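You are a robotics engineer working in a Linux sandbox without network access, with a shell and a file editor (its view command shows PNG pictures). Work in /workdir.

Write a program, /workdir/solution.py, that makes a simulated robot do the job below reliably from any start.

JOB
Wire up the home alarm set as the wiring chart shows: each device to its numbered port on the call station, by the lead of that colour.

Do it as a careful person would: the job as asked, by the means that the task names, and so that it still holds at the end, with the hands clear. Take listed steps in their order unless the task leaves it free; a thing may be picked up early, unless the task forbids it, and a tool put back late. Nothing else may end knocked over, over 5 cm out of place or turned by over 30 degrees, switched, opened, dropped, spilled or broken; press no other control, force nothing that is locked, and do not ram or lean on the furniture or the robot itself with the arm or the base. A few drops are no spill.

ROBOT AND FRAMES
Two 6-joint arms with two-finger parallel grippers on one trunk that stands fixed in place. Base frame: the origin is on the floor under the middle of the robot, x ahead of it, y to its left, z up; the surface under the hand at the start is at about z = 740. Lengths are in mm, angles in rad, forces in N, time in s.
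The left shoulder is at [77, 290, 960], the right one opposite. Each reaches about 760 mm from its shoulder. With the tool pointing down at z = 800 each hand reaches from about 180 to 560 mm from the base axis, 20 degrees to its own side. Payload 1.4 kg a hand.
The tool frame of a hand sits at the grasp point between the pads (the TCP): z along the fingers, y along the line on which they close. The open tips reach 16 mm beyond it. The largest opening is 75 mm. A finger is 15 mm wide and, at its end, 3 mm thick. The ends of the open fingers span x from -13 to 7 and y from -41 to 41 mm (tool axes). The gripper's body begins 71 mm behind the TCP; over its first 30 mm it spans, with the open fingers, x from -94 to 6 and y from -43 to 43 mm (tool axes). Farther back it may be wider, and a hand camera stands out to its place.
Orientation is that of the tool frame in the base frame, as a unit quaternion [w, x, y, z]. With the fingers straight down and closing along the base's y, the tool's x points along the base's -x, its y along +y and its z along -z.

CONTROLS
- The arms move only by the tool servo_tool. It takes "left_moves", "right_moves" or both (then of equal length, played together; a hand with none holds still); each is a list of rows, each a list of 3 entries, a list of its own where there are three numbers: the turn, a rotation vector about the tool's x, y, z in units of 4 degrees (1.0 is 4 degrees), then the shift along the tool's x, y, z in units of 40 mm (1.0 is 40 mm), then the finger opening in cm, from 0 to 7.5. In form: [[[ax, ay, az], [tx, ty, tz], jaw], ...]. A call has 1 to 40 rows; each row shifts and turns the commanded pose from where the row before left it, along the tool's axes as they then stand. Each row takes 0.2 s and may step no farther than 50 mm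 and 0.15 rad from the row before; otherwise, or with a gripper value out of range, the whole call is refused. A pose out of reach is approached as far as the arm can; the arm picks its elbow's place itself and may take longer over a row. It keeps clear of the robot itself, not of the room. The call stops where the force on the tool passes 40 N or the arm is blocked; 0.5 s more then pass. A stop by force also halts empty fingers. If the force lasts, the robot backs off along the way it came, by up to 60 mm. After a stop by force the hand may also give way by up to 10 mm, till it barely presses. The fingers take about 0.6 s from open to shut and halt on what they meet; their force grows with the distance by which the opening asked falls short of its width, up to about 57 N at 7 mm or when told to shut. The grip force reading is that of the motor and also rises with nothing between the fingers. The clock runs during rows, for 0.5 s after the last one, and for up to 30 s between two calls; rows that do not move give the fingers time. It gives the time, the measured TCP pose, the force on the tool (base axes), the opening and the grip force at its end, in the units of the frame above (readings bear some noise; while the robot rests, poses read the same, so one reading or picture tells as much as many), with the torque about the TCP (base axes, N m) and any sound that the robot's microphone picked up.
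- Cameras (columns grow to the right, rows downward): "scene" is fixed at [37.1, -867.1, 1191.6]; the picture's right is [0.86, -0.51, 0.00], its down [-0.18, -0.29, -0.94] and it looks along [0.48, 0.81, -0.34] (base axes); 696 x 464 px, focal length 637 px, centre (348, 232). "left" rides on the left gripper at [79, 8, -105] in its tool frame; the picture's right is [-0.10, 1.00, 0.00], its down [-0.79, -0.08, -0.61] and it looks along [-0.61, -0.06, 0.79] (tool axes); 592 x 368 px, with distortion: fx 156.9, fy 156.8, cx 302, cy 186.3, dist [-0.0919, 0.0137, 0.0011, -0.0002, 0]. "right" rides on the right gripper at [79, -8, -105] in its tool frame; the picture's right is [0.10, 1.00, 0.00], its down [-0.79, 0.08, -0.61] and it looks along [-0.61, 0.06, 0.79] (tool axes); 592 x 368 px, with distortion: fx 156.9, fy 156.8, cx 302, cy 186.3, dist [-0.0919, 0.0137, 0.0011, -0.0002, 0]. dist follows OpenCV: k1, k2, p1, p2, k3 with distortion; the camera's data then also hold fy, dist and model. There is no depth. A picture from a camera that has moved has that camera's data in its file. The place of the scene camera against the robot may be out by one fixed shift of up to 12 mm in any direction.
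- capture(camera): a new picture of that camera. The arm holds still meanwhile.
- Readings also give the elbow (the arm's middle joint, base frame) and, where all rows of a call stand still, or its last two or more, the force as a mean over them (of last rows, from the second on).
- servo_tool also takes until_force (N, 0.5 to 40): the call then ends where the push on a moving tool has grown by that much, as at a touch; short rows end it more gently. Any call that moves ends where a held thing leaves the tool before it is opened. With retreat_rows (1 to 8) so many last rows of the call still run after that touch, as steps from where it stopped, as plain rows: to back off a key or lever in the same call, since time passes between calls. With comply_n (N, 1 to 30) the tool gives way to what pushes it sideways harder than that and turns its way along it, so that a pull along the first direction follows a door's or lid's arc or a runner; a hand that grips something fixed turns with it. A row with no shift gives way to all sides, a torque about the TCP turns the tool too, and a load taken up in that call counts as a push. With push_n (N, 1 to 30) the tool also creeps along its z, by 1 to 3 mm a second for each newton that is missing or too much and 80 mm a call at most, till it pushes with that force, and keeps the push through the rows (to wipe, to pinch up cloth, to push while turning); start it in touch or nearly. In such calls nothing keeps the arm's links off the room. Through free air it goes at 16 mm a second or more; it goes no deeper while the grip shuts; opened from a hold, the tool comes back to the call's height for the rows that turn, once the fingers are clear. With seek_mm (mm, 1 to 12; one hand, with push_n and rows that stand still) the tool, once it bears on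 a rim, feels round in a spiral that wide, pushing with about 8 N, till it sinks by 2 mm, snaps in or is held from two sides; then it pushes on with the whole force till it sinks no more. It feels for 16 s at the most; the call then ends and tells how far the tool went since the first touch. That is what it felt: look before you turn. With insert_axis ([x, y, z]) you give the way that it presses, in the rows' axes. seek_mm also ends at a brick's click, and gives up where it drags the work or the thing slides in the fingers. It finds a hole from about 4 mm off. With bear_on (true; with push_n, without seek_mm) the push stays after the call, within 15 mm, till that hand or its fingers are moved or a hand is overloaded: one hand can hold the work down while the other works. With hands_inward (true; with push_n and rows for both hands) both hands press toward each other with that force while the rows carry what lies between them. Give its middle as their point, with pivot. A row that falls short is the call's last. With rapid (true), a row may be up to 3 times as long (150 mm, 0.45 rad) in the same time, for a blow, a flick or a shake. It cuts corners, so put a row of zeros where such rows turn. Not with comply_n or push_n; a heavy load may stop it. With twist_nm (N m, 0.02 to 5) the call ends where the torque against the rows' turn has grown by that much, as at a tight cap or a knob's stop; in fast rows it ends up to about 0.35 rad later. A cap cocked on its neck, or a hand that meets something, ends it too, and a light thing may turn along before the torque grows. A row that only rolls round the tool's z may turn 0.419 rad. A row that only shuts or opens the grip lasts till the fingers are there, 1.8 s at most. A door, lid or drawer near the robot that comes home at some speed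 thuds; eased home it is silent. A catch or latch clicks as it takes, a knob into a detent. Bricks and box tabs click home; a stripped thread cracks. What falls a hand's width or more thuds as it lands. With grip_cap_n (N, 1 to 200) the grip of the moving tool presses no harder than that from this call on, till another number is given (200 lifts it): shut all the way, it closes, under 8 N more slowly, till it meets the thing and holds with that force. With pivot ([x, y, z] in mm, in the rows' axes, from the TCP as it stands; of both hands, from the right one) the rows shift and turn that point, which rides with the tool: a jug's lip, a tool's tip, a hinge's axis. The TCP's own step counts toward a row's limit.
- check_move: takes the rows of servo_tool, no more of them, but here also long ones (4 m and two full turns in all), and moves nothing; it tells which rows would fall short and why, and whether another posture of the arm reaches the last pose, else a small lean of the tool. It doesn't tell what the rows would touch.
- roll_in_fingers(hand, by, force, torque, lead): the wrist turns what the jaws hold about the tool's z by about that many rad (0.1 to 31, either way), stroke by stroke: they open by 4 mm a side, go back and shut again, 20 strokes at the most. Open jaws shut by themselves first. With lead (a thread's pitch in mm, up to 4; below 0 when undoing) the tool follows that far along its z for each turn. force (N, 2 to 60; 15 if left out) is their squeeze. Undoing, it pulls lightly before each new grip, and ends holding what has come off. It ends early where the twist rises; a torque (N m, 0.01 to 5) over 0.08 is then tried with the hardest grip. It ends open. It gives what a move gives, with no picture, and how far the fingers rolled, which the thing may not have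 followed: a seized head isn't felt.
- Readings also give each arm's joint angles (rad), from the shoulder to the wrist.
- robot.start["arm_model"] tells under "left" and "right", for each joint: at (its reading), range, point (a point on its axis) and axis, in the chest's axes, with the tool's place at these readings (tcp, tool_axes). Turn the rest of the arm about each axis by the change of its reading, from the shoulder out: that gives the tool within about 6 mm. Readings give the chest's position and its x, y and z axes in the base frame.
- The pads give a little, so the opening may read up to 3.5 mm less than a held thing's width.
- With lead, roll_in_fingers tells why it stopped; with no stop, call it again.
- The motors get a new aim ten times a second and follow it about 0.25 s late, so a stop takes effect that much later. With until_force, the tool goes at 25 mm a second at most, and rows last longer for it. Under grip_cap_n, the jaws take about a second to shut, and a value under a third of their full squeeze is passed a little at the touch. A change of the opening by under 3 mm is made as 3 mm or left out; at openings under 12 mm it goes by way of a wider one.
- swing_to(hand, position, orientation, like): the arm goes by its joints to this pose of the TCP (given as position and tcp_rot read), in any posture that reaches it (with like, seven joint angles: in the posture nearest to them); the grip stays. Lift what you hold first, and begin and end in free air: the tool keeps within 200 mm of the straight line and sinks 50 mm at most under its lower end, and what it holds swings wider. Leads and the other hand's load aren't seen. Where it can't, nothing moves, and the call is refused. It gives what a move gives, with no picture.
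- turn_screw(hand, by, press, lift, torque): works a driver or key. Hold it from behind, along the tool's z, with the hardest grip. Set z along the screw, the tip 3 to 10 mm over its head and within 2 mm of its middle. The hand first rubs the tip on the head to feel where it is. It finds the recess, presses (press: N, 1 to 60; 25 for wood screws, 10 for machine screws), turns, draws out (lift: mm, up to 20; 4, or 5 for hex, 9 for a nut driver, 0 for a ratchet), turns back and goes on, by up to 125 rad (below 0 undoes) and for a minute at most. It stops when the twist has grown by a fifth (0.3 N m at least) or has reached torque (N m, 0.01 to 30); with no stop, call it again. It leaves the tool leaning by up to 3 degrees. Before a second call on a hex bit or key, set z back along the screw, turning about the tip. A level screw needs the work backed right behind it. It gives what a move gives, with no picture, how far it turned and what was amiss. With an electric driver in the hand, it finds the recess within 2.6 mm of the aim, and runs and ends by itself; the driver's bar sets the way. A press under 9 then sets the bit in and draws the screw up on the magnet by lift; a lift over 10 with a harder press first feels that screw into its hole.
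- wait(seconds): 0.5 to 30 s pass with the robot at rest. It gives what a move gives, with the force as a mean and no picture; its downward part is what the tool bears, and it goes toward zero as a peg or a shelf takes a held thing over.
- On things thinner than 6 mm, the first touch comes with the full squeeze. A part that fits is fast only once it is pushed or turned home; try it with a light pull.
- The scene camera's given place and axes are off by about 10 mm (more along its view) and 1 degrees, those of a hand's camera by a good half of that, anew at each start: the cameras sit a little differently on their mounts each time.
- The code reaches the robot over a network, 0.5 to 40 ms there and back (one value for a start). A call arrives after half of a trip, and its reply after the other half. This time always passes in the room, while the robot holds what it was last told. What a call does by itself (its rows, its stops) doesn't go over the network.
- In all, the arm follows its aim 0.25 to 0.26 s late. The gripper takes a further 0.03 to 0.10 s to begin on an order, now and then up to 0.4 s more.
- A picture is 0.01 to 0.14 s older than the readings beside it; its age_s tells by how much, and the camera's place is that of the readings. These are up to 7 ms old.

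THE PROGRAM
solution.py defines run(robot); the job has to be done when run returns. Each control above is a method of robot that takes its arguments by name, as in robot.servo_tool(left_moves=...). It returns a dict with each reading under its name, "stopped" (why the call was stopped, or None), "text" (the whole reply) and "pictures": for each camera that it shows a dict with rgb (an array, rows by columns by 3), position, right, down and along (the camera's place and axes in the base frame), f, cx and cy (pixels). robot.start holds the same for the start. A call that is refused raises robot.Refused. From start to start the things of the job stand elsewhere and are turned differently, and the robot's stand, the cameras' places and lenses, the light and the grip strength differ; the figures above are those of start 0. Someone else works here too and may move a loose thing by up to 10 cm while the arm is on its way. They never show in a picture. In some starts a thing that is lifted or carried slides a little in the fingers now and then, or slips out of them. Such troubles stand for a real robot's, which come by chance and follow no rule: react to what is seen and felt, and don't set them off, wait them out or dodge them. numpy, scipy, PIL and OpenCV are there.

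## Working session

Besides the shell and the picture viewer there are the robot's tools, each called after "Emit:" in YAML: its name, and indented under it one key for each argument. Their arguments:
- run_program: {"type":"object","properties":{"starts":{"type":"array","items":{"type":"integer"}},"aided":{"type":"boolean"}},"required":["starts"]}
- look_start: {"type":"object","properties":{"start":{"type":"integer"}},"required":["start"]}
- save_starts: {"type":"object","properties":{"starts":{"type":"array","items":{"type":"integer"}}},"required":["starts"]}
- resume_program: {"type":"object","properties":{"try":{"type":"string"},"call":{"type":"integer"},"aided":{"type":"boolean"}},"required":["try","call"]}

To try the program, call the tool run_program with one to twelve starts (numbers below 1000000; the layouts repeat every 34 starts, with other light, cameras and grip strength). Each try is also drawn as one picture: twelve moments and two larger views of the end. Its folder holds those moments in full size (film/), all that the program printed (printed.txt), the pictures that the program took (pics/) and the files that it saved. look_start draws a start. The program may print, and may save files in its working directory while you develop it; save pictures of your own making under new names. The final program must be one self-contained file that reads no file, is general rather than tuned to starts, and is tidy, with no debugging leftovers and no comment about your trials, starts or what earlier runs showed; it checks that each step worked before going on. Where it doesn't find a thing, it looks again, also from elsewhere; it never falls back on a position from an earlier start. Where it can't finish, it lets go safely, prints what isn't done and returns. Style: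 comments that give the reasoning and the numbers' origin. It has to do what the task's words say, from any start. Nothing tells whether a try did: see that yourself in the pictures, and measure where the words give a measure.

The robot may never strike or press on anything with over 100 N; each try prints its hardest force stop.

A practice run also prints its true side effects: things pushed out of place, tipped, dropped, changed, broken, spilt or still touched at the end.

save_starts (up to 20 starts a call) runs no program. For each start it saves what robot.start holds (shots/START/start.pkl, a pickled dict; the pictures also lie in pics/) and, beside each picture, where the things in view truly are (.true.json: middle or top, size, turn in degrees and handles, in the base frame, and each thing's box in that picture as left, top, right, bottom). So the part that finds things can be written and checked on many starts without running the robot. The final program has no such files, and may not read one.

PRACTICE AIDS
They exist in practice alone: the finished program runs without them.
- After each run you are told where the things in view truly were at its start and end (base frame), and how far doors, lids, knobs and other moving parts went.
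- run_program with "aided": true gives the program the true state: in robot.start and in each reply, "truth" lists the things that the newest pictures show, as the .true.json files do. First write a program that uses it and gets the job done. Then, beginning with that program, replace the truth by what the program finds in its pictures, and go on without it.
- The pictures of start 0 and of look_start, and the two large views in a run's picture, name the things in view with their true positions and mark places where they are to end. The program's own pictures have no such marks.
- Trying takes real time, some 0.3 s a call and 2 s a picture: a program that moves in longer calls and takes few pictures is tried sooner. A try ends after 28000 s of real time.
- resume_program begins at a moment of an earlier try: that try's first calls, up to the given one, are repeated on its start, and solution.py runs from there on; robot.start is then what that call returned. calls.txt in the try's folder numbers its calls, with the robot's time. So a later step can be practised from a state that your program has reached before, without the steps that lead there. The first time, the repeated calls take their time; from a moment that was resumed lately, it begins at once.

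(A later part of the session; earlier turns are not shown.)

```bash
cd /workdir && ls && ls src && wc -l src/* solution.py && cat build.py
```

```text
build.py
dev
exp
pics
runs
shots
solution.py
src
src_v1
src_v2
src_v3
src_v4
src_v5
src_v6
src_v7
src_v8
src_v9
start0
view
10_geometry.py
20_board.py
25_room.py
30_hand.py
40_leads.py
50_job.py
   138 src/10_geometry.py
   126 src/20_board.py
    39 src/25_room.py
   280 src/30_hand.py
   196 src/40_leads.py
   507 src/50_job.py
  1264 solution.py
  2550 total
import sys,glob
mode=sys.argv[1] if len(sys.argv)>1 else 'dev'
files=sorted(glob.glob('/workdir/src/*.py'))
src=''.join(open(f).read() for f in files)
if mode=='final':
    src=''.join(l for l in src.splitlines(True) if not l.lstrip().startswith('dbg(') and not l.rstrip().endswith('# DEV'))
else:
    for f in sys.argv[2:]: src+='\n\n'+open(f).read()
    src+=open('/workdir/dev/harness.py').read()
compile(src,'solution.py','exec')
open('/workdir/solution.py','w').write(src)
print(len(src.splitlines()),'lines')
```

```bash
cd /workdir && sed -n 1,420p solution.py
```

```text
"""Wire up the home alarm set: four leads, eight plugs.

The hands work one after the other, each on the two leads of its side. A hand first finds the
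board by the names printed on it; every later picture of them corrects the arm's readings,
which are off by more than a socket forgives. Then, for each socket, it

  1. looks for the lead by its colour, and tows it by the cord if its plugs lie badly,
  2. takes a plug from the table, and checks that by the fingers' opening,
  3. brings the pin into the socket, and checks that by a small step aside,
  4. pushes till the plug snaps in, lets go, and checks in a picture that no pin shows.

After a failed check it lets go and looks afresh. At the end all sockets are looked at once more.
Lengths are in mm; headings and tilts are in degrees, joint angles in rad.
"""
import functools
import itertools

import cv2
import numpy as np
from PIL import Image, ImageDraw, ImageFont
from scipy.optimize import least_squares
from scipy.spatial.transform import Rotation
from scipy.special import ndtr

UP = np.array([0.0, 0.0, 1.0])


# ------------------------------------------------------------------ geometry

def rot(vector):
    return cv2.Rodrigues(np.asarray(vector, float))[0]


def rot_vector(matrix):
    return Rotation.from_matrix(matrix).as_rotvec()


def ahead(heading):
    """The level unit vector of a heading (degrees from x toward y)."""
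    return np.array([np.cos(np.radians(heading)), np.sin(np.radians(heading)), 0.0])


def wrap(degrees):
    return (degrees + 180.0) % 360.0 - 180.0


def tool_axes(heading, tilt):
    """Fingers down, then raised by `tilt` degrees toward the heading. They close
    across the heading, and the camera is behind them."""
    return rot(UP * np.radians(heading)) @ rot([0, -np.radians(tilt), 0]) @ np.diag([-1.0, 1.0, -1.0])


def raised(pose, up, forward=0.0):
    """A pose (position, axes) shifted up and along x."""
    return pose[0] + [forward, 0, up], pose[1]


def between(start, end, step=25.0, turn=0.09):
    """Poses along the straight way from one pose to another, without the first."""
    (p0, r0), (p1, r1) = start, end
    swing = rot_vector(r0.T @ r1)
    n = int(max(np.linalg.norm(p1 - p0) / step, np.linalg.norm(swing) / turn)) + 1
    return [(p0 + (p1 - p0) * k / n, r0 @ rot(swing * k / n)) for k in range(1, n + 1)]


class View:
    """A hand camera's picture and where the camera stood, in the board's frame."""

    def __init__(self, picture, pose):
        self.rgb = picture["rgb"].astype(np.float32)
        self.focal = np.array([picture["f"], picture.get("fy", picture["f"])])
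        self.centre = np.array([picture["cx"], picture["cy"]])
        self.dist = np.array(picture.get("dist", np.zeros(5)), float)
        self.pose = pose
        self.marks = []
        self.tints = {}

    def project(self, points, pose=None):
        """Pixels of points. What is far outside the field of view gets (-1000, -1000)."""
        position, axes = pose or self.pose
        local = (points - position) @ axes
        depth = np.maximum(local[..., 2], 1e-3)
        x, y = local[..., 0] / depth, local[..., 1] / depth
        k1, k2, p1, p2, k3 = self.dist
        r = np.minimum(x * x + y * y, 9.0)  # beyond this the lens's polynomial runs wild
        gain = 1 + r * (k1 + r * (k2 + r * k3))
        pixels = np.stack([x * gain + 2 * p1 * x * y + p2 * (r + 2 * x * x),
                           y * gain + 2 * p2 * x * y + p1 * (r + 2 * y * y)], -1)
        return np.where(r[..., None] < 9.0, pixels * self.focal + self.centre, -1000.0)

    def shows(self, pixels, margin=4):
        size = np.array(self.rgb.shape[1::-1])
        return np.all((pixels > margin) & (pixels < size - 1 - margin), -1)

    def sample(self, image, points, pose=None):
        """An image's values at a two-dimensional grid of points."""
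        pixels = self.project(points, pose).astype(np.float32)
        return cv2.remap(image, pixels[..., 0], pixels[..., 1], cv2.INTER_CUBIC)


class Chain:
    """One arm's six joints, from the model that the robot gives at the start."""
    JOINTS = [0, 1, 3, 4, 5, 6]  # the third of the seven readings is a dummy
    ELBOW = 2  # of these six; it reads 0 when the arm is straight

    def __init__(self, start, side):
        model = start["arm_model"][side]
        chest, axes = np.array(start["chest position"]), np.array(start["chest axes"])
        self.at = np.array(model["at"])[self.JOINTS]
        self.low, self.high = np.array(model["range"])[self.JOINTS].T
        self.points = np.array(model["point"])[self.JOINTS] @ axes + chest
        self.axes = np.array(model["axis"])[self.JOINTS] @ axes
        self.axes /= np.linalg.norm(self.axes, axis=1)[:, None]
        self.tcp = np.array(model["tcp"]) @ axes + chest
        self.tool = Rotation.from_matrix((np.array(model["tool_axes"]) @ axes).T).as_matrix()

    def forward(self, q):
        """The tool's position and axes, and each joint's axis and point."""
        turn, shift, axes, points = np.eye(3), np.zeros(3), [], []
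        for axis, point, angle in zip(self.axes, self.points, q - self.at):
            axes.append(turn @ axis)
            points.append(turn @ point + shift)
            turn = turn @ rot(axis * angle)
            shift = points[-1] - turn @ point
        return turn @ self.tcp + shift, turn @ self.tool, np.array(axes), np.array(points)

    def inverse(self, pose, q):
        """Joint angles near q for a pose, and whether they reach it (damped Newton steps;
        200 mm, about the hand's length, weighs turns against shifts)."""
        for _ in range(25):
            position, tool, axes, points = self.forward(q)
            miss = np.r_[pose[0] - position, 200 * rot_vector(pose[1] @ tool.T)]
            if np.abs(miss).max() < 0.02:
                break
            jacobian = np.vstack([np.cross(axes, position - points).T, 200 * axes.T])
            step = np.linalg.solve(jacobian.T @ jacobian + 50 * np.eye(6), jacobian.T @ miss)
            q = np.clip(q + step / max(1.0, np.abs(step).max() / 0.5), self.low, self.high)
        return q, np.abs(miss).max() < 0.5


# ------------------------------------------------------------------ the board

# The board's frame: the origin is on the table below the middle of the call
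# station's front, x points into the sockets, y to the left and z up. The sizes
# below are those of the alarm set, measured from pictures taken all round it.
SOCKET_Z = 34.0
SOCKETS = {"door": 238.0, "smoke": 150.0, "port 1": 66.0, "port 2": 22.0,
           "port 3": -22.0, "port 4": -66.0, "gas": -137.8, "help": -224.6}

# Marks on the fronts, which lie in one plane: text ("" for a dot), y, z, width, height.
NAMES = [("DOOR", 238.3, 52.3, 40.5, 9.7), ("SMOKE", 150.9, 52.3, 59.3, 11.6),
         ("1", 66.6, 54.3, 5.1, 17.1), ("2", 22.2, 54.6, 9.1, 17.4),
         ("3", -21.4, 54.7, 8.9, 17.3), ("4", -65.3, 54.5, 10.9, 20.2),
         ("GAS", -137.2, 52.2, 34.9, 11.8), ("HELP", -224.5, 51.7, 44.6, 11.2)]
LAMPS = [("", 238.2, 80.6, 8.6, 8.6), ("", -137.9, 69.2, 8.6, 8.6)]
MARKS = NAMES + LAMPS + [("", y, SOCKET_Z, 4.8, 4.8) for y in SOCKETS.values()]


def draw_mark(text, width, height):
    """A mark's ink at 1 mm a pixel, with 4 mm of blank around it."""
    if text:
        sheet = Image.new("L", (600, 200))
        ImageDraw.Draw(sheet).text((20, 20), text, 255, ImageFont.load_default(100), stroke_width=3)
    else:
        sheet = Image.new("L", (102, 102))
        ImageDraw.Draw(sheet).ellipse((1, 1, 100, 100), 255)
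    ink = np.array(sheet.crop(sheet.getbbox()), np.float32) / 255
    rows, columns = ink.shape
    ink = cv2.copyMakeBorder(ink, 50, 50, 50, 50, cv2.BORDER_CONSTANT)
    ink = cv2.GaussianBlur(ink, (0, 0), sigmaX=0.4 * columns / width, sigmaY=0.4 * rows / height)
    half_w, half_h = int(width / 2 + 4), int(height / 2 + 4)
    y, x = np.mgrid[-half_h:half_h + 1, -half_w:half_w + 1].astype(np.float32)
    return cv2.remap(ink, (x / width + 0.5) * columns + 49.5, (y / height + 0.5) * rows + 49.5,
                     cv2.INTER_LINEAR)


INK = [draw_mark(text, width, height) for text, _, _, width, height in MARKS]


def front_grid(y, z, half_w, half_h, step=1.0):
    """Points on the plane of the fronts, laid out as one sees them standing before it."""
    down, right = np.mgrid[-half_h:half_h + 1, -half_w:half_w + 1] * step
    return np.stack([np.zeros_like(right), y - right, z - down], -1)


def match_marks(view, radius):
    """[(point, pixel)] for each mark that shows within `radius` mm of where it should."""
    gray, faintest = view.rgb.mean(2), view.rgb.min(2)
    found = []
    for (text, y, z, _, _), ink in zip(MARKS, INK):
        point = np.array([0.0, y, z])
        pixels = view.project(point + np.array([[0, 0, 0], [0, 1, 0], [0, 0, 1]]))
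        if view.pose[0][0] > -30 or not view.shows(pixels, 8).all():
            continue
        grain = 1 / np.linalg.norm(pixels[1:] - pixels[0], axis=1)  # mm a pixel
        if grain.max() > (4.5 if text else 3.0):  # it would be under two pixels high
            continue
        rows, columns = ink.shape
        grid = front_grid(y, z, columns // 2 + radius, rows // 2 + radius)
        blurred = cv2.GaussianBlur(ink, (0, 0), sigmaX=0.9 * grain[0], sigmaY=0.9 * grain[1])
        score = cv2.matchTemplate(-view.sample(gray, grid), blurred, cv2.TM_CCOEFF_NORMED)
        i, j = np.unravel_index(score.argmax(), score.shape)
        if score[i, j] < 0.7 or min(i, j) == 0 or max(i, j) == 2 * radius:
            continue
        # A finger, plug or cord in front of the mark has to cross its blank rim.
        patch = view.sample(faintest, grid[i:i + rows, j:j + columns])
        rim = np.r_[patch[0], patch[-1], patch[:, 0], patch[:, -1]]
        if rim.min() < 0.62 * np.median(rim) or np.median(rim) < 0.2 * np.percentile(faintest, 80):
            continue
        # A parabola through the best score and its neighbours places the peak between the samples.
        peak = [0.5 * (a - c) / (a - 2 * b + c) for a, b, c in (score[i, j - 1:j + 2], score[i - 1:i + 2, j])]
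        found.append((point, view.project(point + [0, radius - j - peak[0], radius - i - peak[1]])))
    return found


def search_board(view):
    """Where the eight names show, as [(point, pixel)], when the board may be 150 mm and
    15 degrees from where the view's pose has it. The picture is laid on trial planes,
    and the row of names is slid, stretched and slanted over each."""
    gray = cv2.GaussianBlur(view.rgb.mean(2), (0, 0), 0.5)
    inks = [cv2.GaussianBlur(ink, (0, 0), 2.0)[::2, ::2] for ink in INK[:len(NAMES)]]
    places = np.array([name[1:3] for name in NAMES]) - [0, 54]
    grid = front_grid(0, 54, 240, 55, 2.0)
    best, pixels = 0.0, []
    for depth in range(-120, 121, 40):
        for yaw in np.radians(np.arange(-15, 16, 6)):
            plane = grid @ rot(UP * yaw).T + [depth, 0, 0]
            flat = -view.sample(gray, plane)
            scores = []
            for ink in inks:
                i, j = ink.shape[0] // 2, ink.shape[1] // 2
                padded = cv2.copyMakeBorder(flat, i, i, j, j, cv2.BORDER_REPLICATE)
                scores.append(cv2.matchTemplate(padded, ink, cv2.TM_CCOEFF_NORMED))
            # Each name may be a sample or two off its place in the row, since the trials are coarse.
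            loose = [cv2.dilate(np.maximum(s, 0) ** 2, np.ones((3, 5))) for s in scores]
            for scale in np.arange(0.93, 1.08, 0.02):
                for slant in np.radians(np.arange(-8, 8.1, 1.0)):
                    at = np.rint([[20 - 0.5 * scale * (z + y * slant), 135 - 0.5 * scale * y]
                                  for y, z in places]).astype(int)
                    total = sum(s[i:i + 70, j:j + 210] for s, (i, j) in zip(loose, at))
                    if total.max() > best:
                        best, pixels = total.max(), []
                        for s, (i, j) in zip(scores, at + np.unravel_index(total.argmax(), total.shape)):
                            near = s[i - 1:i + 2, j - 2:j + 3]
                            a, b = np.unravel_index(near.argmax(), near.shape)
                            pixels.append(view.project(plane[i + a - 1, j + b - 2]) if near.max() > 0.55 else None)
    return [(np.array([0.0, name[1], name[2]]), pixel)
            for name, pixel in zip(NAMES, pixels) if pixel is not None]


def find_tip(view, pixel, radius):
    """The end of the dark finger near a pixel, if plain table lies behind it.
    The camera is upside down, so the fingers point to the picture's top."""
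    left, top = np.rint(pixel).astype(int) - radius
    patch = view.rgb[top:top + 2 * radius + 12, left:left + 2 * radius + 1].max(2)
    patch = cv2.resize(patch, None, fx=4, fy=4, interpolation=cv2.INTER_CUBIC)
    dark, light = np.percentile(patch[-24:], 5), np.median(patch[:24])
    if light < 1.7 * dark:
        return None
    _, labels, stats, _ = cv2.connectedComponentsWithStats(np.uint8(patch < (dark + light) / 2))
    rows, columns = np.nonzero(labels == 1 + stats[1:, cv2.CC_STAT_AREA].argmax())
    if rows.min() < 6 or rows.max() < len(patch) - 1:
        return None
    return np.array([left + (columns[rows <= rows.min() + 4].mean() + 0.5) / 4 - 0.5, top + rows.min() / 4 - 0.5])


# ------------------------------------------------------------------ what the hands keep clear of

# Keep-out blocks in the board's frame, as x from, x to, y from, y to and height. The devices
# have their measured sizes; the rest is drawn wide round where the neighbouring things stand.
BLOCKS = np.array([
    [0, 113, -268, 268, 13],  # the base plate
    [0, 50, 208, 268, 96], [0, 100, 100, 200, 100], [0, 100, -98, 98, 74],  # door, smoke, station
    [0, 50, -178, -98, 123], [0, 80, -262, -187, 62], [10, 70, -255, -195, 78],  # gas, help, its button
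    [120, 400, -345, 345, 45], [140, 400, -345, 345, 90], [160, 400, -345, 345, 270],  # the leaning chart
    [-140, 400, -900, -505, 42], [140, 400, -900, -545, 270],  # another job's parts and chart
    [-300, 400, 560, 900, 40],  # things on the next table
], float)
LANE = -85.0  # x at which a hand passes before the board and the plugs in it


def gripper_points(jaw):
    """Points on the fingers, the body and the camera, in the tool's frame (from the gripper's given
    sizes and its pictures). They cover the sides as well as the outline, lest a block's corner get
    between them. Shut fingers are taken to hold a plug, whose pin stands out beyond them."""
    half = jaw / 2
    nose = np.array([[-94, 43, -101], [-94, 43, -50], [-58, half + 28, -38], [-34, half + 18, -19], [-5, half + 3, 16]])
    back = np.array([[7, 43, -101], [7, half + 33, -50], [7, half + 28, -38], [7, half + 18, -19], [7, half + 3, 16]])
    camera = np.array([[7, 43, -101], [70, 22, -91], [93, 22, -91], [93, 22, -119]])
    lines = [*np.linspace(nose, back, 8), camera]
    side = np.vstack([np.linspace(line[:-1], line[1:], 4).reshape(-1, 3) for line in lines])
    return np.vstack([side * [1, sign, 1] for sign in (-1, 0, 1)] + [[-20, 0, 38]] * bool(jaw < 14))


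def distance_to(blocks, points):
    """The least distance between any of the points and any of the blocks."""
    low = np.c_[blocks[:, 0], blocks[:, 2], np.full(len(blocks), -100.0)]
    outside = np.maximum(np.maximum(low - points[:, None], points[:, None] - blocks[:, [1, 3, 4]]), 0)
    return np.linalg.norm(outside, axis=2).min()


def clearance(pose, jaw, blocks):
    return distance_to(blocks, pose[0] + gripper_points(jaw) @ pose[1].T)


# ------------------------------------------------------------------ one arm

class Trouble(Exception):
    """A step did not work; the message says how."""


class Hand:
    """An arm with its gripper and camera. Poses in and out are true ones, in the board's frame.

    The readings are off by degrees, so a Kalman filter learns from every picture of the
    board: the board's place, each joint's offset, the sag of the three joints that carry
    the weight, the camera's seat on the gripper, and a play that changes as joints move."""
    BOARD, OFFSET, SAG, SEAT, PLAY = slice(0, 4), slice(4, 10), slice(10, 13), slice(13, 19), slice(19, 25)
    PLAY_SPREAD = np.radians([0.15, 0.12, 0.12, 0.25, 0.25, 0.2])
    # How far (rad) friction keeps each joint behind its command, and how that grows with the
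    # weight's lever (per dm) in the three pitch joints; both are fitted to moves to and fro.
    FRICTION = np.array([0.007, 0.021, 0.016, 0.018, 0.014, 0.014])
    LOADING = np.array([0.0065, 0.0017, 0.0058])
    STIFFNESS = np.array([80.0, 80.0, 80.0, 10.0, 10.0, 10.0])  # N m for each rad of that lag

    def __init__(self, robot, side):
        self.robot, self.side = robot, side
        self.sign = 1 if side == "left" else -1
        self.chain = Chain(robot.start, side)
        self.jaw, self.heard = 75.0, ""
        self.read(robot.start)
        self.command, self.bias = self.q, np.zeros(6)
        self.blocks = BLOCKS
        picture = robot.start["pictures"][side]
        position, tool = self.chain.forward(self.q)[:2]
        axes = Rotation.from_matrix(np.array([picture[k] for k in ("right", "down", "along")]).T).as_matrix()
        self.seat = (picture["position"] - position) @ tool, tool.T @ axes
        # The search for the board begins half a metre ahead, on the 740 mm table.
        # The spreads follow the robot's description: the tool is 2 to 6 degrees from its reading,
        # mostly through the three light wrist joints, and the camera some 6 mm and 0.6 degrees.
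        self.state = np.r_[510.0, 0.0, 740.0, np.zeros(22)]
        self.spread = np.diag(np.r_[100, 150, 4, 0.2, np.radians([1, 0.8, 0.8, 2.5, 2.5, 2.5, 0.25, 0.25, 0.3]),
                                    [6.0] * 3, np.radians([0.6] * 3), self.PLAY_SPREAD] ** 2)
        self.q_seen = self.q

    # ---- where the hand is

    def read(self, reply):
        """Take a call's readings. The pose reads finer than the joints do, so solve for them."""
        w, x, y, z = reply[self.side + "_tcp_rot"]
        pose = np.array(reply[self.side + "_position"]), Rotation.from_quat([x, y, z, w]).as_matrix()
        self.q = self.chain.inverse(pose, np.array(reply[self.side + "_joint angles"])[Chain.JOINTS])[0]
        self.width = reply[self.side + "_grip_width"]
        self.heard += reply.get("heard") or ""

    def levers(self, q):
        """The hand's weight's lever about the three pitch joints, in dm from a middling posture."""
        position, tool, axes, points = self.chain.forward(q)
        weight = position + tool @ [-44, 0, -110]
        return -np.cross(axes[1:4], weight - points[1:4])[:, 2] / 100 - [3.5, 2.5, 0.5]

    def joint_error(self, levers, state):
        return state[self.OFFSET] + state[self.PLAY] + np.r_[0, state[self.SAG] * levers, 0, 0]

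    def tool_at(self, q, state=None, levers=None):
        state = self.state if state is None else state
        levers = self.levers(q) if levers is None else levers
        position, tool = self.chain.forward(q + self.joint_error(levers, state))[:2]
        board = rot(UP * state[3])
        return (position - state[:3]) @ board, board.T @ tool

    def camera_on(self, pose, state=None):
        seat = (self.state if state is None else state)[self.SEAT]
        return pose[0] + pose[1] @ (self.seat[0] + seat[:3]), pose[1] @ rot(seat[3:]) @ self.seat[1]

    @property
    def pose(self):
        return self.tool_at(self.q)

    def joints_for(self, pose, near):
        """The readings at which the tool truly has this pose, and whether it can."""
        board = rot(UP * self.state[3])
        error = self.joint_error(self.levers(near), self.state)
        q, reached = self.chain.inverse((board @ pose[0] + self.state[:3], board @ pose[1]), near + error)
        return q - self.joint_error(self.levers(q - error), self.state), reached

    # ---- learning from pictures

    def learn(self, view, marks, tips=(), noise=0.25):
        """The filter's state and spread after seeing [(point, pixel)] of board marks and of
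        fingertips (tool frame). Iterated, with ever less weight on what does not fit."""
        levers = self.levers(self.q)
        seen = np.array([pixel for _, pixel in [*marks, *tips]]).ravel()

        def expected(state):
            position, tool = pose = self.tool_at(self.q, state, levers)
            points = [p for p, _ in marks] + [position + tool @ p for p, _ in tips]
            return view.project(np.array(points), self.camera_on(pose, state)).ravel()

        state, steps = self.state, np.sqrt(np.diag(self.spread)) * 1e-3
        for slack in (np.inf, np.inf, 4.0, 2.0, 2.0):
            now = expected(state)
            jacobian = np.array([expected(state + step) - now for step in np.diag(steps)]).T / steps
            miss = np.linalg.norm((seen - now).reshape(-1, 2), axis=1).repeat(2)
            variance = np.diag(noise ** 2 + (miss / slack) ** 2 + (miss / slack) ** 4 / noise ** 2)
            gain = np.linalg.solve(jacobian @ self.spread @ jacobian.T + variance, jacobian @ self.spread).T
            state = self.state + gain @ (seen - now + jacobian @ (state - self.state))
        fitting = np.sum(np.linalg.norm((seen - expected(state)).reshape(-1, 2), axis=1) < 3 * noise)
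        spread = self.spread - gain @ jacobian @ self.spread
        return state, (spread + spread.T) / 2, fitting

    def look(self, search=False):
        """Take a picture and learn from the board in it. view.marks is empty if it wasn't seen."""
        picture = self.robot.capture(camera=self.side)["pictures"][self.side]
        # The farther a joint has moved, the less is left of the play it had.
        kept = np.ones(len(self.state))
        kept[self.PLAY] = 0.9 * np.exp(-np.abs(self.q - self.q_seen) / 0.3)
        self.state, self.spread, self.q_seen = self.state * kept, self.spread * np.outer(kept, kept), self.q
        self.spread[self.PLAY, self.PLAY] += np.diag(self.PLAY_SPREAD ** 2 * (1 - kept[self.PLAY] ** 2))
        view = View(picture, self.camera_on(self.pose))
```

```bash
cd /workdir && sed -n 420,790p solution.py
```

```text
        view = View(picture, self.camera_on(self.pose))
        if search:
            names = search_board(view)
            if len(names) >= 5:
                self.lock_on(view, self.learn(view, names, noise=0.7)[0], (10, 5, 3), 8)
        elif not self.lock_on(view, self.state, (10, 5, 3), 3):
            self.lock_on(view, self.state, (28, 10, 5, 3), 5)
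        view.pose = self.camera_on(self.pose)
        return view

    def lock_on(self, view, state, radii, least):
        """Match the marks within ever smaller radii, and keep what they teach if they agree."""
        for radius in radii:
            view.pose = self.camera_on(self.tool_at(self.q, state), state)
            marks = match_marks(view, radius)
            if len(marks) < 3:
                break
            state, spread, fitting = self.learn(view, marks)
            if radius < 10 and fitting >= max(least, 0.75 * len(marks)):
                self.state, self.spread, view.marks = state, spread, marks
                break
        return bool(view.marks)

    def learn_seat(self, view):
        """Fix the camera's seat from the two fingertips; tells whether both were seen."""
        position, tool = self.pose
        # The corners of the 3 mm thick tips that are nearest to the camera.
        corners = [np.array([7.0, side * (self.width / 2 + 1.5), 16.0]) for side in (-1, 1)]
        tips = [(corner, find_tip(view, view.project(position + tool @ corner), 18)) for corner in corners]
        if any(pixel is None for _, pixel in tips):
            return False
        state, spread, fitting = self.learn(view, [], tips, noise=0.4)
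        if fitting == 2:
            self.state, self.spread = state, spread
        return fitting == 2

    # ---- moving

    def send(self, commands, jaw=None):
        """Play joint commands as rows, in as many calls as it takes. False if a call was stopped.
        A row may step 50 mm and 0.15 rad, and a call may have 40 of them."""
        self.jaw = self.jaw if jaw is None else jaw
        rows, last = [], self.chain.forward(self.command)[:2]
        for q in np.clip(commands, self.chain.low, self.chain.high):
            for pose in between(last, self.chain.forward(q)[:2], 48.0, 0.145):
                turn, shift = rot_vector(last[1].T @ pose[1]), (pose[0] - last[0]) @ last[1]
                rows.append([(np.degrees(turn) / 4).tolist(), (shift / 40).tolist(), self.jaw / 10])
                last = pose
            self.command = q
        fell_short = False
        for first in range(0, len(rows), 40):
            reply = self.robot.servo_tool(**{self.side + "_moves": rows[first:first + 40]})
            self.read(reply)
            fell_short |= "out of reach" in reply["text"]
            if reply["stopped"]:
                self.command = self.q  # a stop takes the command back to the tool
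                return False
        if fell_short:
            self.relax()  # the robot's command is no longer the one reckoned here
        return True

    def follow(self, path, jaw=None, touching=False):
        """Move the joints along a path of readings. Each joint's command leads it by the friction,
        in the direction it is to go, so that it doesn't stop short. Where it still misses its aim
        in free air, part of the miss is kept as a bias for later moves."""
        friction = self.FRICTION + np.r_[0, self.LOADING * self.levers(path[-1]), 0, 0]
        lead, commands = np.zeros(6), []
        for last, q in zip([self.q, *path], path):
            lead = np.clip(lead + 8 * (q - last), -friction, friction)
            commands.append(q + lead + self.bias)
        arrived = self.send(commands + commands[-1:], jaw)
        if arrived and not touching:
            miss = np.clip(path[-1] - self.q, -0.015, 0.015) * (np.abs(lead) == friction)
            self.bias = np.clip(0.97 * self.bias + 0.4 * miss, -self.FRICTION, self.FRICTION)
        return arrived

    def plan(self, q, poses, step):
        """Readings from q along straight lines through poses, and whether these all are in reach."""
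        path, in_reach = [q], True
        for last, target in zip([self.tool_at(q), *poses], poses):
            for pose in between(last, target, step):
                q, reached = self.joints_for(pose, path[-1])
                path.append(q)
            in_reach &= reached
        return path[1:], in_reach

    def move(self, *poses, jaw=None, step=25.0, touching=False):
        """Go through poses by straight lines. `touching`: it may be held up by something."""
        path, in_reach = self.plan(self.q, poses, step)
        if not in_reach:
            raise Trouble(f"the {self.side} hand cannot reach {np.round(poses[-1][0])}")
        arrived = self.follow(path, jaw, touching)
        if not touching and (not arrived or np.linalg.norm(self.pose[0] - poses[-1][0]) > 30):
            raise Trouble(f"the {self.side} hand did not get to its place")

    def rise(self, z):
        """Go straight up to a height, as nearly as the joints allow."""
        position, tool = self.pose
        self.follow(self.plan(self.q, [(np.r_[position[:2], max(z, position[2])], tool)], 15.0)[0])

    def route(self, q, target, jaw, margin=17):
        """The first clear way from readings q to a pose (straight, along the lane, or over the top),
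        and the readings at its end. None if there is none. It keeps about `margin` clear of things,
        or as much as its ends do; at a height of 160 it is clear of all the devices."""
        start = self.tool_at(q)
        room = max(0, min(margin, *(clearance(pose, jaw, self.blocks) for pose in (start, target))) - 2)
        for x, z in ((np.inf, 0), (LANE, 0), (np.inf, 160), (LANE, 160)):
            way = [(np.array([min(p[0], x), p[1], max(p[2], z)]), tool) for p, tool in (start, target)]
            way = [pose for pose, end in zip(way, (start, target)) if np.any(pose[0] != end[0])] + [target]
            path, in_reach = self.plan(q, way, 20.0)
            if in_reach and all(clearance(self.tool_at(q), jaw, self.blocks) > room for q in path):
                return way, path[-1]
        return None

    def travel(self, target, *beyond, jaw=None, step=30.0):
        """Go to a pose by a clear way, and straight on through the poses `beyond` it. The hand is
        never quite where a plan had it, so a narrower way will do if there is no other."""
        jaw_on_way = jaw or self.width
        route = self.route(self.q, target, jaw_on_way) or self.route(self.q, target, jaw_on_way, 8)
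        if route is None:
            raise Trouble(f"the {self.side} hand has no clear way to {np.round(target[0])}")
        self.move(*route[0], *beyond, jaw=jaw, step=step)

    def can_visit(self, poses, jaw):
        """Whether clear ways lead from here through these poses, one after the other."""
        route = None, self.q
        for pose in poses:
            route = route and self.route(route[1], pose, jaw)
        return bool(route)

    def can_hold(self, pose, jaw):
        """Whether a pose is clear of things and in reach, with 15 mm to spare for corrections.
        With the elbow bent by less than 0.6 rad, the arm neither follows nor feels well."""
        shifted = (self.joints_for(p, self.q) for p in (raised(pose, 45, -15), raised(pose, 0, 15)))
        return clearance(pose, jaw, self.blocks) > 8 and all(ok and q[Chain.ELBOW] > 0.6 for q, ok in shifted)

    def sees(self, pose, point):
        """Whether no block stands between a point and the camera of the tool at this pose."""
        return distance_to(BLOCKS, np.linspace(self.camera_on(pose)[0], point, 20)) > 3

    def holds_plug(self):
        """A plug is 12 mm thick, and the pads give up to 3.5 mm."""
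        return 8 < self.width < 13

    def winding(self, q, point, force):
        """How far the commands must lead the joints at q for a point of the tool to exert a force."""
        position, tool, axes, points = self.chain.forward(q)
        torques = np.cross(axes, position + tool @ point - points) @ (rot(UP * self.state[3]) @ force) / 1000
        return torques / self.STIFFNESS

    def grip(self, jaw):
        """Open or shut the fingers. A stop by force halts them, so they are then told again."""
        for _ in range(3):
            if self.send([self.command] * 4, jaw):
                break

    def relax(self):
        """Set the command to where the tool is, so that it presses on nothing."""
        q = self.q
        position, tool = self.chain.forward(q)[:2]
        x, y, z, w = Rotation.from_matrix(tool).as_quat()
        self.read(self.robot.swing_to(hand=self.side, position=position.tolist(), orientation=[w, x, y, z]))
        self.command = q


# ------------------------------------------------------------------ the leads

# Each lead's hues (degrees: none, full, full, none) and its saturation, with the table taken as grey.
# The window's gleam on a plug turns its hue toward blue. Wood lies between red and yellow.
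COLOURS = {"red": ((-50, -35, 10, 15), 0.66), "yellow": ((35, 39, 53, 57), 0.68),
           "green": ((90, 106, 175, 190), 0.52), "blue": ((200, 210, 240, 250), 0.6)}

# A plug's measured sizes along its axis, from the middle of its round body: the cord's sleeve
# is behind it and the pin ahead.
BODY_RADIUS, BODY_HALF, SLEEVE, PIN, CORD_RADIUS = 6.0, 14.0, 10.0, 14.0, 2.0
# A lead is traced in steps of 5 mm from the front of a plug's body. So many steps lead
# to the plug's end, and so many to the middle of the 340 mm cord.
PLUG_END, MIDDLE = 8, 41


class Plug:
    """The middle of a plug's body and the way its pin points. One that was found on the table
    also has its colour, its `likeness` as a score, and the points of its cord."""

    def __init__(self, middle, heading, pitch=0.0):
        self.middle, self.heading, self.pitch = np.array(middle, float), wrap(heading), pitch
        self.colour = self.score = self.cord = None

    @property
    def axis(self):
        return np.cos(np.radians(self.pitch)) * ahead(self.heading) + np.sin(np.radians(self.pitch)) * UP

    def at(self, along):
        return self.middle + along * self.axis


def tint(view, colour):
    """Per pixel: how much of a lead's colour it has (in proportion to the share that the lead
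    covers), and how pure that is (1 on the lead, whatever the shade)."""
    if colour not in view.tints:
        x, y = np.mgrid[-200:-10:8.0, -300:300:8.0]
        points = np.stack([x, y + np.clip(view.pose[0][1], -250, 150), 0 * x], -1)
        table = view.sample(view.rgb, points)[view.shows(view.project(points))]
        if len(table) < 50:
            table = view.rgb[:len(view.rgb) // 2].reshape(-1, 3)
        white = np.median(table[table.min(1) >= np.percentile(table.min(1), 40)], 0)
        # The window's light is bluer than the lamp's, so white may differ by a tenth from place to place.
        local = (cv2.medianBlur(np.uint8(view.rgb), 41) + 1.0) / white
        local = np.clip(local / local.mean(2, keepdims=True), 0.9, 1.1)
        image = cv2.GaussianBlur(np.float32(view.rgb / white / local), (0, 0), 0.5)
        hue, saturation, value = cv2.split(cv2.cvtColor(image, cv2.COLOR_RGB2HSV))
        hues, full = COLOURS[colour]
        amount = saturation * value * np.interp(hue, hues, [0, 1, 1, 0], period=360).astype(np.float32)
        view.tints[colour] = amount, np.clip(amount / np.maximum(value, 0.3) / full, 0, 1)
    return view.tints[colour]


def off_board(points):
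    return (points[..., 0] < -8) | (np.abs(points[..., 1]) > 270)


def likeness(view, colour, middles, axes):
    """How well plugs with these middles and axes (n by 3) explain the picture: a body of the lead's
    colour, bare beside and before it, and the thinner sleeve behind it. A plug in plain view
    scores 0.6 to 1, one that is partly hidden less, and bare ground 0."""
    across = np.cross(axes, middles - view.pose[0])
    across /= np.linalg.norm(across, axis=1)[:, None]

    def purity(along, aside):
        along, aside = (np.ravel(a)[:, None] for a in np.meshgrid(along, aside))
        points = middles[:, None] + along * axes[:, None] + aside * across[:, None]
        return view.sample(tint(view, colour)[1], points)

    body = np.sort(purity([-10, -3, 3, 10], [-3, 3]), 1)[:, :7].mean(1)
    left, right = purity([-10, 0, 10], [11]).mean(1), purity([-10, 0, 10], [-11]).mean(1)
    # Seen at a slant, the body's ends cover more of the line that it lies on.
    sight = middles - view.pose[0]
    sight /= np.linalg.norm(sight, axis=1)[:, None]
    cosine = np.abs(np.sum(sight * axes, 1))
    cover = (BODY_RADIUS * cosine / np.sqrt(1.001 - cosine ** 2))[:, None] * axes
    middles = middles + cover
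    before = purity([19, 23], [-2, 2]).mean(1)
    middles = middles - 2 * cover
    sleeve, bare = purity([-19, -23], [0]).mean(1), purity([-21], [-7, 7]).mean(1)
    return (body - 0.6 * np.minimum(left, right) - 0.25 * np.maximum(left, right)
            - 0.4 * before - 0.3 * bare - 0.5 * np.maximum(0, 0.75 * body - sleeve))


def find_plugs(view, colour, near=None):
    """Plugs of a colour that lie on the table, the likeliest first; with `near`, only
    those within 25 mm of that point."""
    x, y = np.mgrid[-250:340:2.5, -515:560:2.5]  # the table round the board, up to the other jobs' things
    grid = np.stack([x, y, np.full_like(x, BODY_RADIUS)], -1)
    # Seen flatter than about 20 degrees, a plug cannot be placed well.
    usable = np.linalg.norm(grid - view.pose[0], axis=2) < 2.6 * view.pose[0][2] + 60
    usable &= off_board(grid)
    if near is not None:
        usable &= np.linalg.norm(grid - near, axis=2) < 25
    thick = cv2.erode(view.sample(tint(view, colour)[1], grid), np.ones((3, 3)))  # this wipes out cords
    spots = grid[usable & (thick > 0.4)]
    spots = spots[::1 + len(spots) // 2000]
    if not len(spots):
        return []
    headings = np.arange(0, 360, 12.0)
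    scores = np.array([likeness(view, colour, spots, np.tile(ahead(h), (len(spots), 1))) for h in headings])
    plugs = []
    while scores.max() > 0.3 and len(plugs) < 4:
        turn, spot = np.unravel_index(scores.argmax(), scores.shape)
        plug = fit_plug([view], colour, Plug(spots[spot], headings[turn]), np.diag([4, 4, 0, 10, 0]))
        plug.colour, plug.score = colour, likeness(view, colour, plug.middle[None], plug.axis[None])[0]
        offset = spots - plug.middle
        scores[:, (np.abs(offset @ plug.axis) < 26) & (np.abs(np.cross(offset, plug.axis)[:, 2]) < 9)] = 0
        scores[:, np.linalg.norm(spots - spots[spot], axis=1) < 6] = 0
        if plug.score > 0.4 and off_board(plug.at(-BODY_HALF)):
            plugs.append(plug)
    return sorted(plugs, key=lambda plug: -plug.score)


def outline_distance(view, plug, pixels, back, front):
    """How far pixels lie outside the outline of a cone on the plug's axis, whose ends
    are given as (place along the axis, radius)."""
    across = ahead(plug.heading + 90)
    angles = np.linspace(0, 2 * np.pi, 20, endpoint=False)[:, None]
    ring = 1.01 * (np.cos(angles) * across + np.sin(angles) * np.cross(plug.axis, across))
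    corners = view.project(np.vstack([plug.at(along) + radius * ring for along, radius in (back, front)]))
    corners = corners[cv2.convexHull(corners.astype(np.float32), returnPoints=False).ravel()]
    edges = np.roll(corners, -1, 0) - corners
    normals = edges[:, ::-1] * [1, -1] / (np.linalg.norm(edges, axis=1)[:, None] + 1e-9)
    return (pixels @ normals.T - np.sum(corners * normals, 1)).max(1)


def fit_plug(views, colour, guess, doubts):
    """Shift and turn a plug till its outline fits the pictures. Each row of `doubts` is a way in
    which the guess may be off, by about that much: x, y, z, heading and pitch."""
    doubts = np.array([row for row in doubts if np.any(row)], float)
    body = (-BODY_HALF, BODY_RADIUS), (BODY_HALF, BODY_RADIUS)
    back = (-BODY_HALF, BODY_RADIUS), (0.05 - BODY_HALF, BODY_RADIUS)
    sleeve = (-BODY_HALF - SLEEVE, 3.4), (-BODY_HALF, 3.8)
    cord = (-BODY_HALF - SLEEVE - 12, 4.0), (-BODY_HALF - SLEEVE, 2.5)

    def changed(amounts):
        change = amounts @ doubts
        return Plug(guess.middle + change[:3], guess.heading + change[3], guess.pitch + change[4])

    def misfit(amounts):
        plug, parts = changed(amounts), [amounts]
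        for view, pixels, seen in patches:
            on_body, on_back, on_sleeve = (ndtr(-outline_distance(view, plug, pixels, *part))
                                           for part in (body, back, sleeve))
            covered = np.maximum(on_body, on_sleeve)
            # The light may change evenly across the plug, and its back and sleeve have their own shades.
            facing = plug.axis @ (plug.middle - view.pose[0]) > 0
            shades = np.c_[covered[:, None] * np.c_[np.ones(len(pixels)), (pixels - pixels.mean(0)) / 10],
                           facing * on_back * (1 - on_sleeve), on_sleeve]
            shades, usual = np.vstack([shades, 0.5 * np.eye(5)]), np.r_[seen, 0.5, 0, 0, -0.15, 0]
            parts.append((shades @ np.linalg.lstsq(shades, usual, rcond=None)[0] - usual) / 0.2)
        return np.concatenate(parts)

    amounts = np.zeros(len(doubts))
    for _ in range(2):
        plug, patches = changed(amounts), []
        for view in views:
            middle = np.rint(view.project(plug.middle)).astype(int)
            pixels = np.mgrid[-45:46, -45:46].reshape(2, -1).T + middle
            pixels = pixels[view.shows(pixels, 0)]
            distance = outline_distance(view, plug, pixels, *body)
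            keep = (distance < 4) & (outline_distance(view, plug, pixels, *cord) > 1)
            pixels, distance = pixels[keep], distance[keep]
            seen = tint(view, colour)[0][pixels[:, 1], pixels[:, 0]]
            if np.sum(distance < 0) > 10:
                patches.append((view, pixels, seen / max(np.percentile(seen[distance < 0], 70), 0.05)))
        amounts = least_squares(misfit, amounts, loss="soft_l1", x_scale=0.3, max_nfev=15, ftol=1e-3).x
    return changed(amounts)


def purity_at(views, colour, points):
    """The purest that a colour shows at a grid of points in any of the views."""
    return np.max([view.sample(tint(view, colour)[1], points) for view in views], 0)


def trace_cord(views, colour, plug):
    """Points 5 mm apart along a plug and its cord, as far as that shows and a little
    past the lead's middle at most. A beam search keeps the ways with most colour and least bending."""
    paths = np.array([[plug.at(-along) for along in range(-15, 30, 5)]])
    paths[0, -1, 2] = CORD_RADIUS
    headings, scores = np.radians([plug.heading + 180]), np.zeros(1)
    turns = np.radians([-24, -14, -6, 0, 6, 14, 24])  # down to a bend of 12 mm radius
    for _ in range(MIDDLE - 3):
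        angles = headings[:, None] + turns
        points = paths[:, -1:] + 5 * np.stack([np.cos(angles), np.sin(angles), 0 * angles], -1)
        totals = (scores[:, None] + purity_at(views, colour, points) - 2 * turns ** 2).ravel()
        points, angles, order = points.reshape(-1, 3), angles.ravel(), np.argsort(-totals)
        alike = np.rint(np.c_[points[order, :2] / 1.5, angles[order] / 0.15])
        kept = order[np.sort(np.unique(alike, axis=0, return_index=True)[1])[:150]]
        paths = np.concatenate([paths[kept // len(turns)], points[kept, None]], 1)
        headings, scores = angles[kept], totals[kept]
    # The cord ends where the colour along the best way falls below a quarter for good.
    shown = np.cumsum(purity_at(views, colour, paths[:1])[0] - 0.25)
    return paths[0, :shown.argmax() + 1]


# ------------------------------------------------------------------ the job

# The set's printed wiring chart, under the hand on whose side each lead and its sockets are. The
# device comes first: it is nearer to the lead, so the lead's other end stays out on free table.
WIRING = {"left": [("red", "smoke"), ("red", "port 1"), ("green", "door"), ("green", "port 2")],
          "right": [("yellow", "gas"), ("yellow", "port 4"), ("blue", "help"), ("blue", "port 3")]}

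# At this tilt the gripper's nose clears the gas alarm, and the camera still clears the table.
TILT = 45.0
LEVEL = tool_axes(0, TILT)
```

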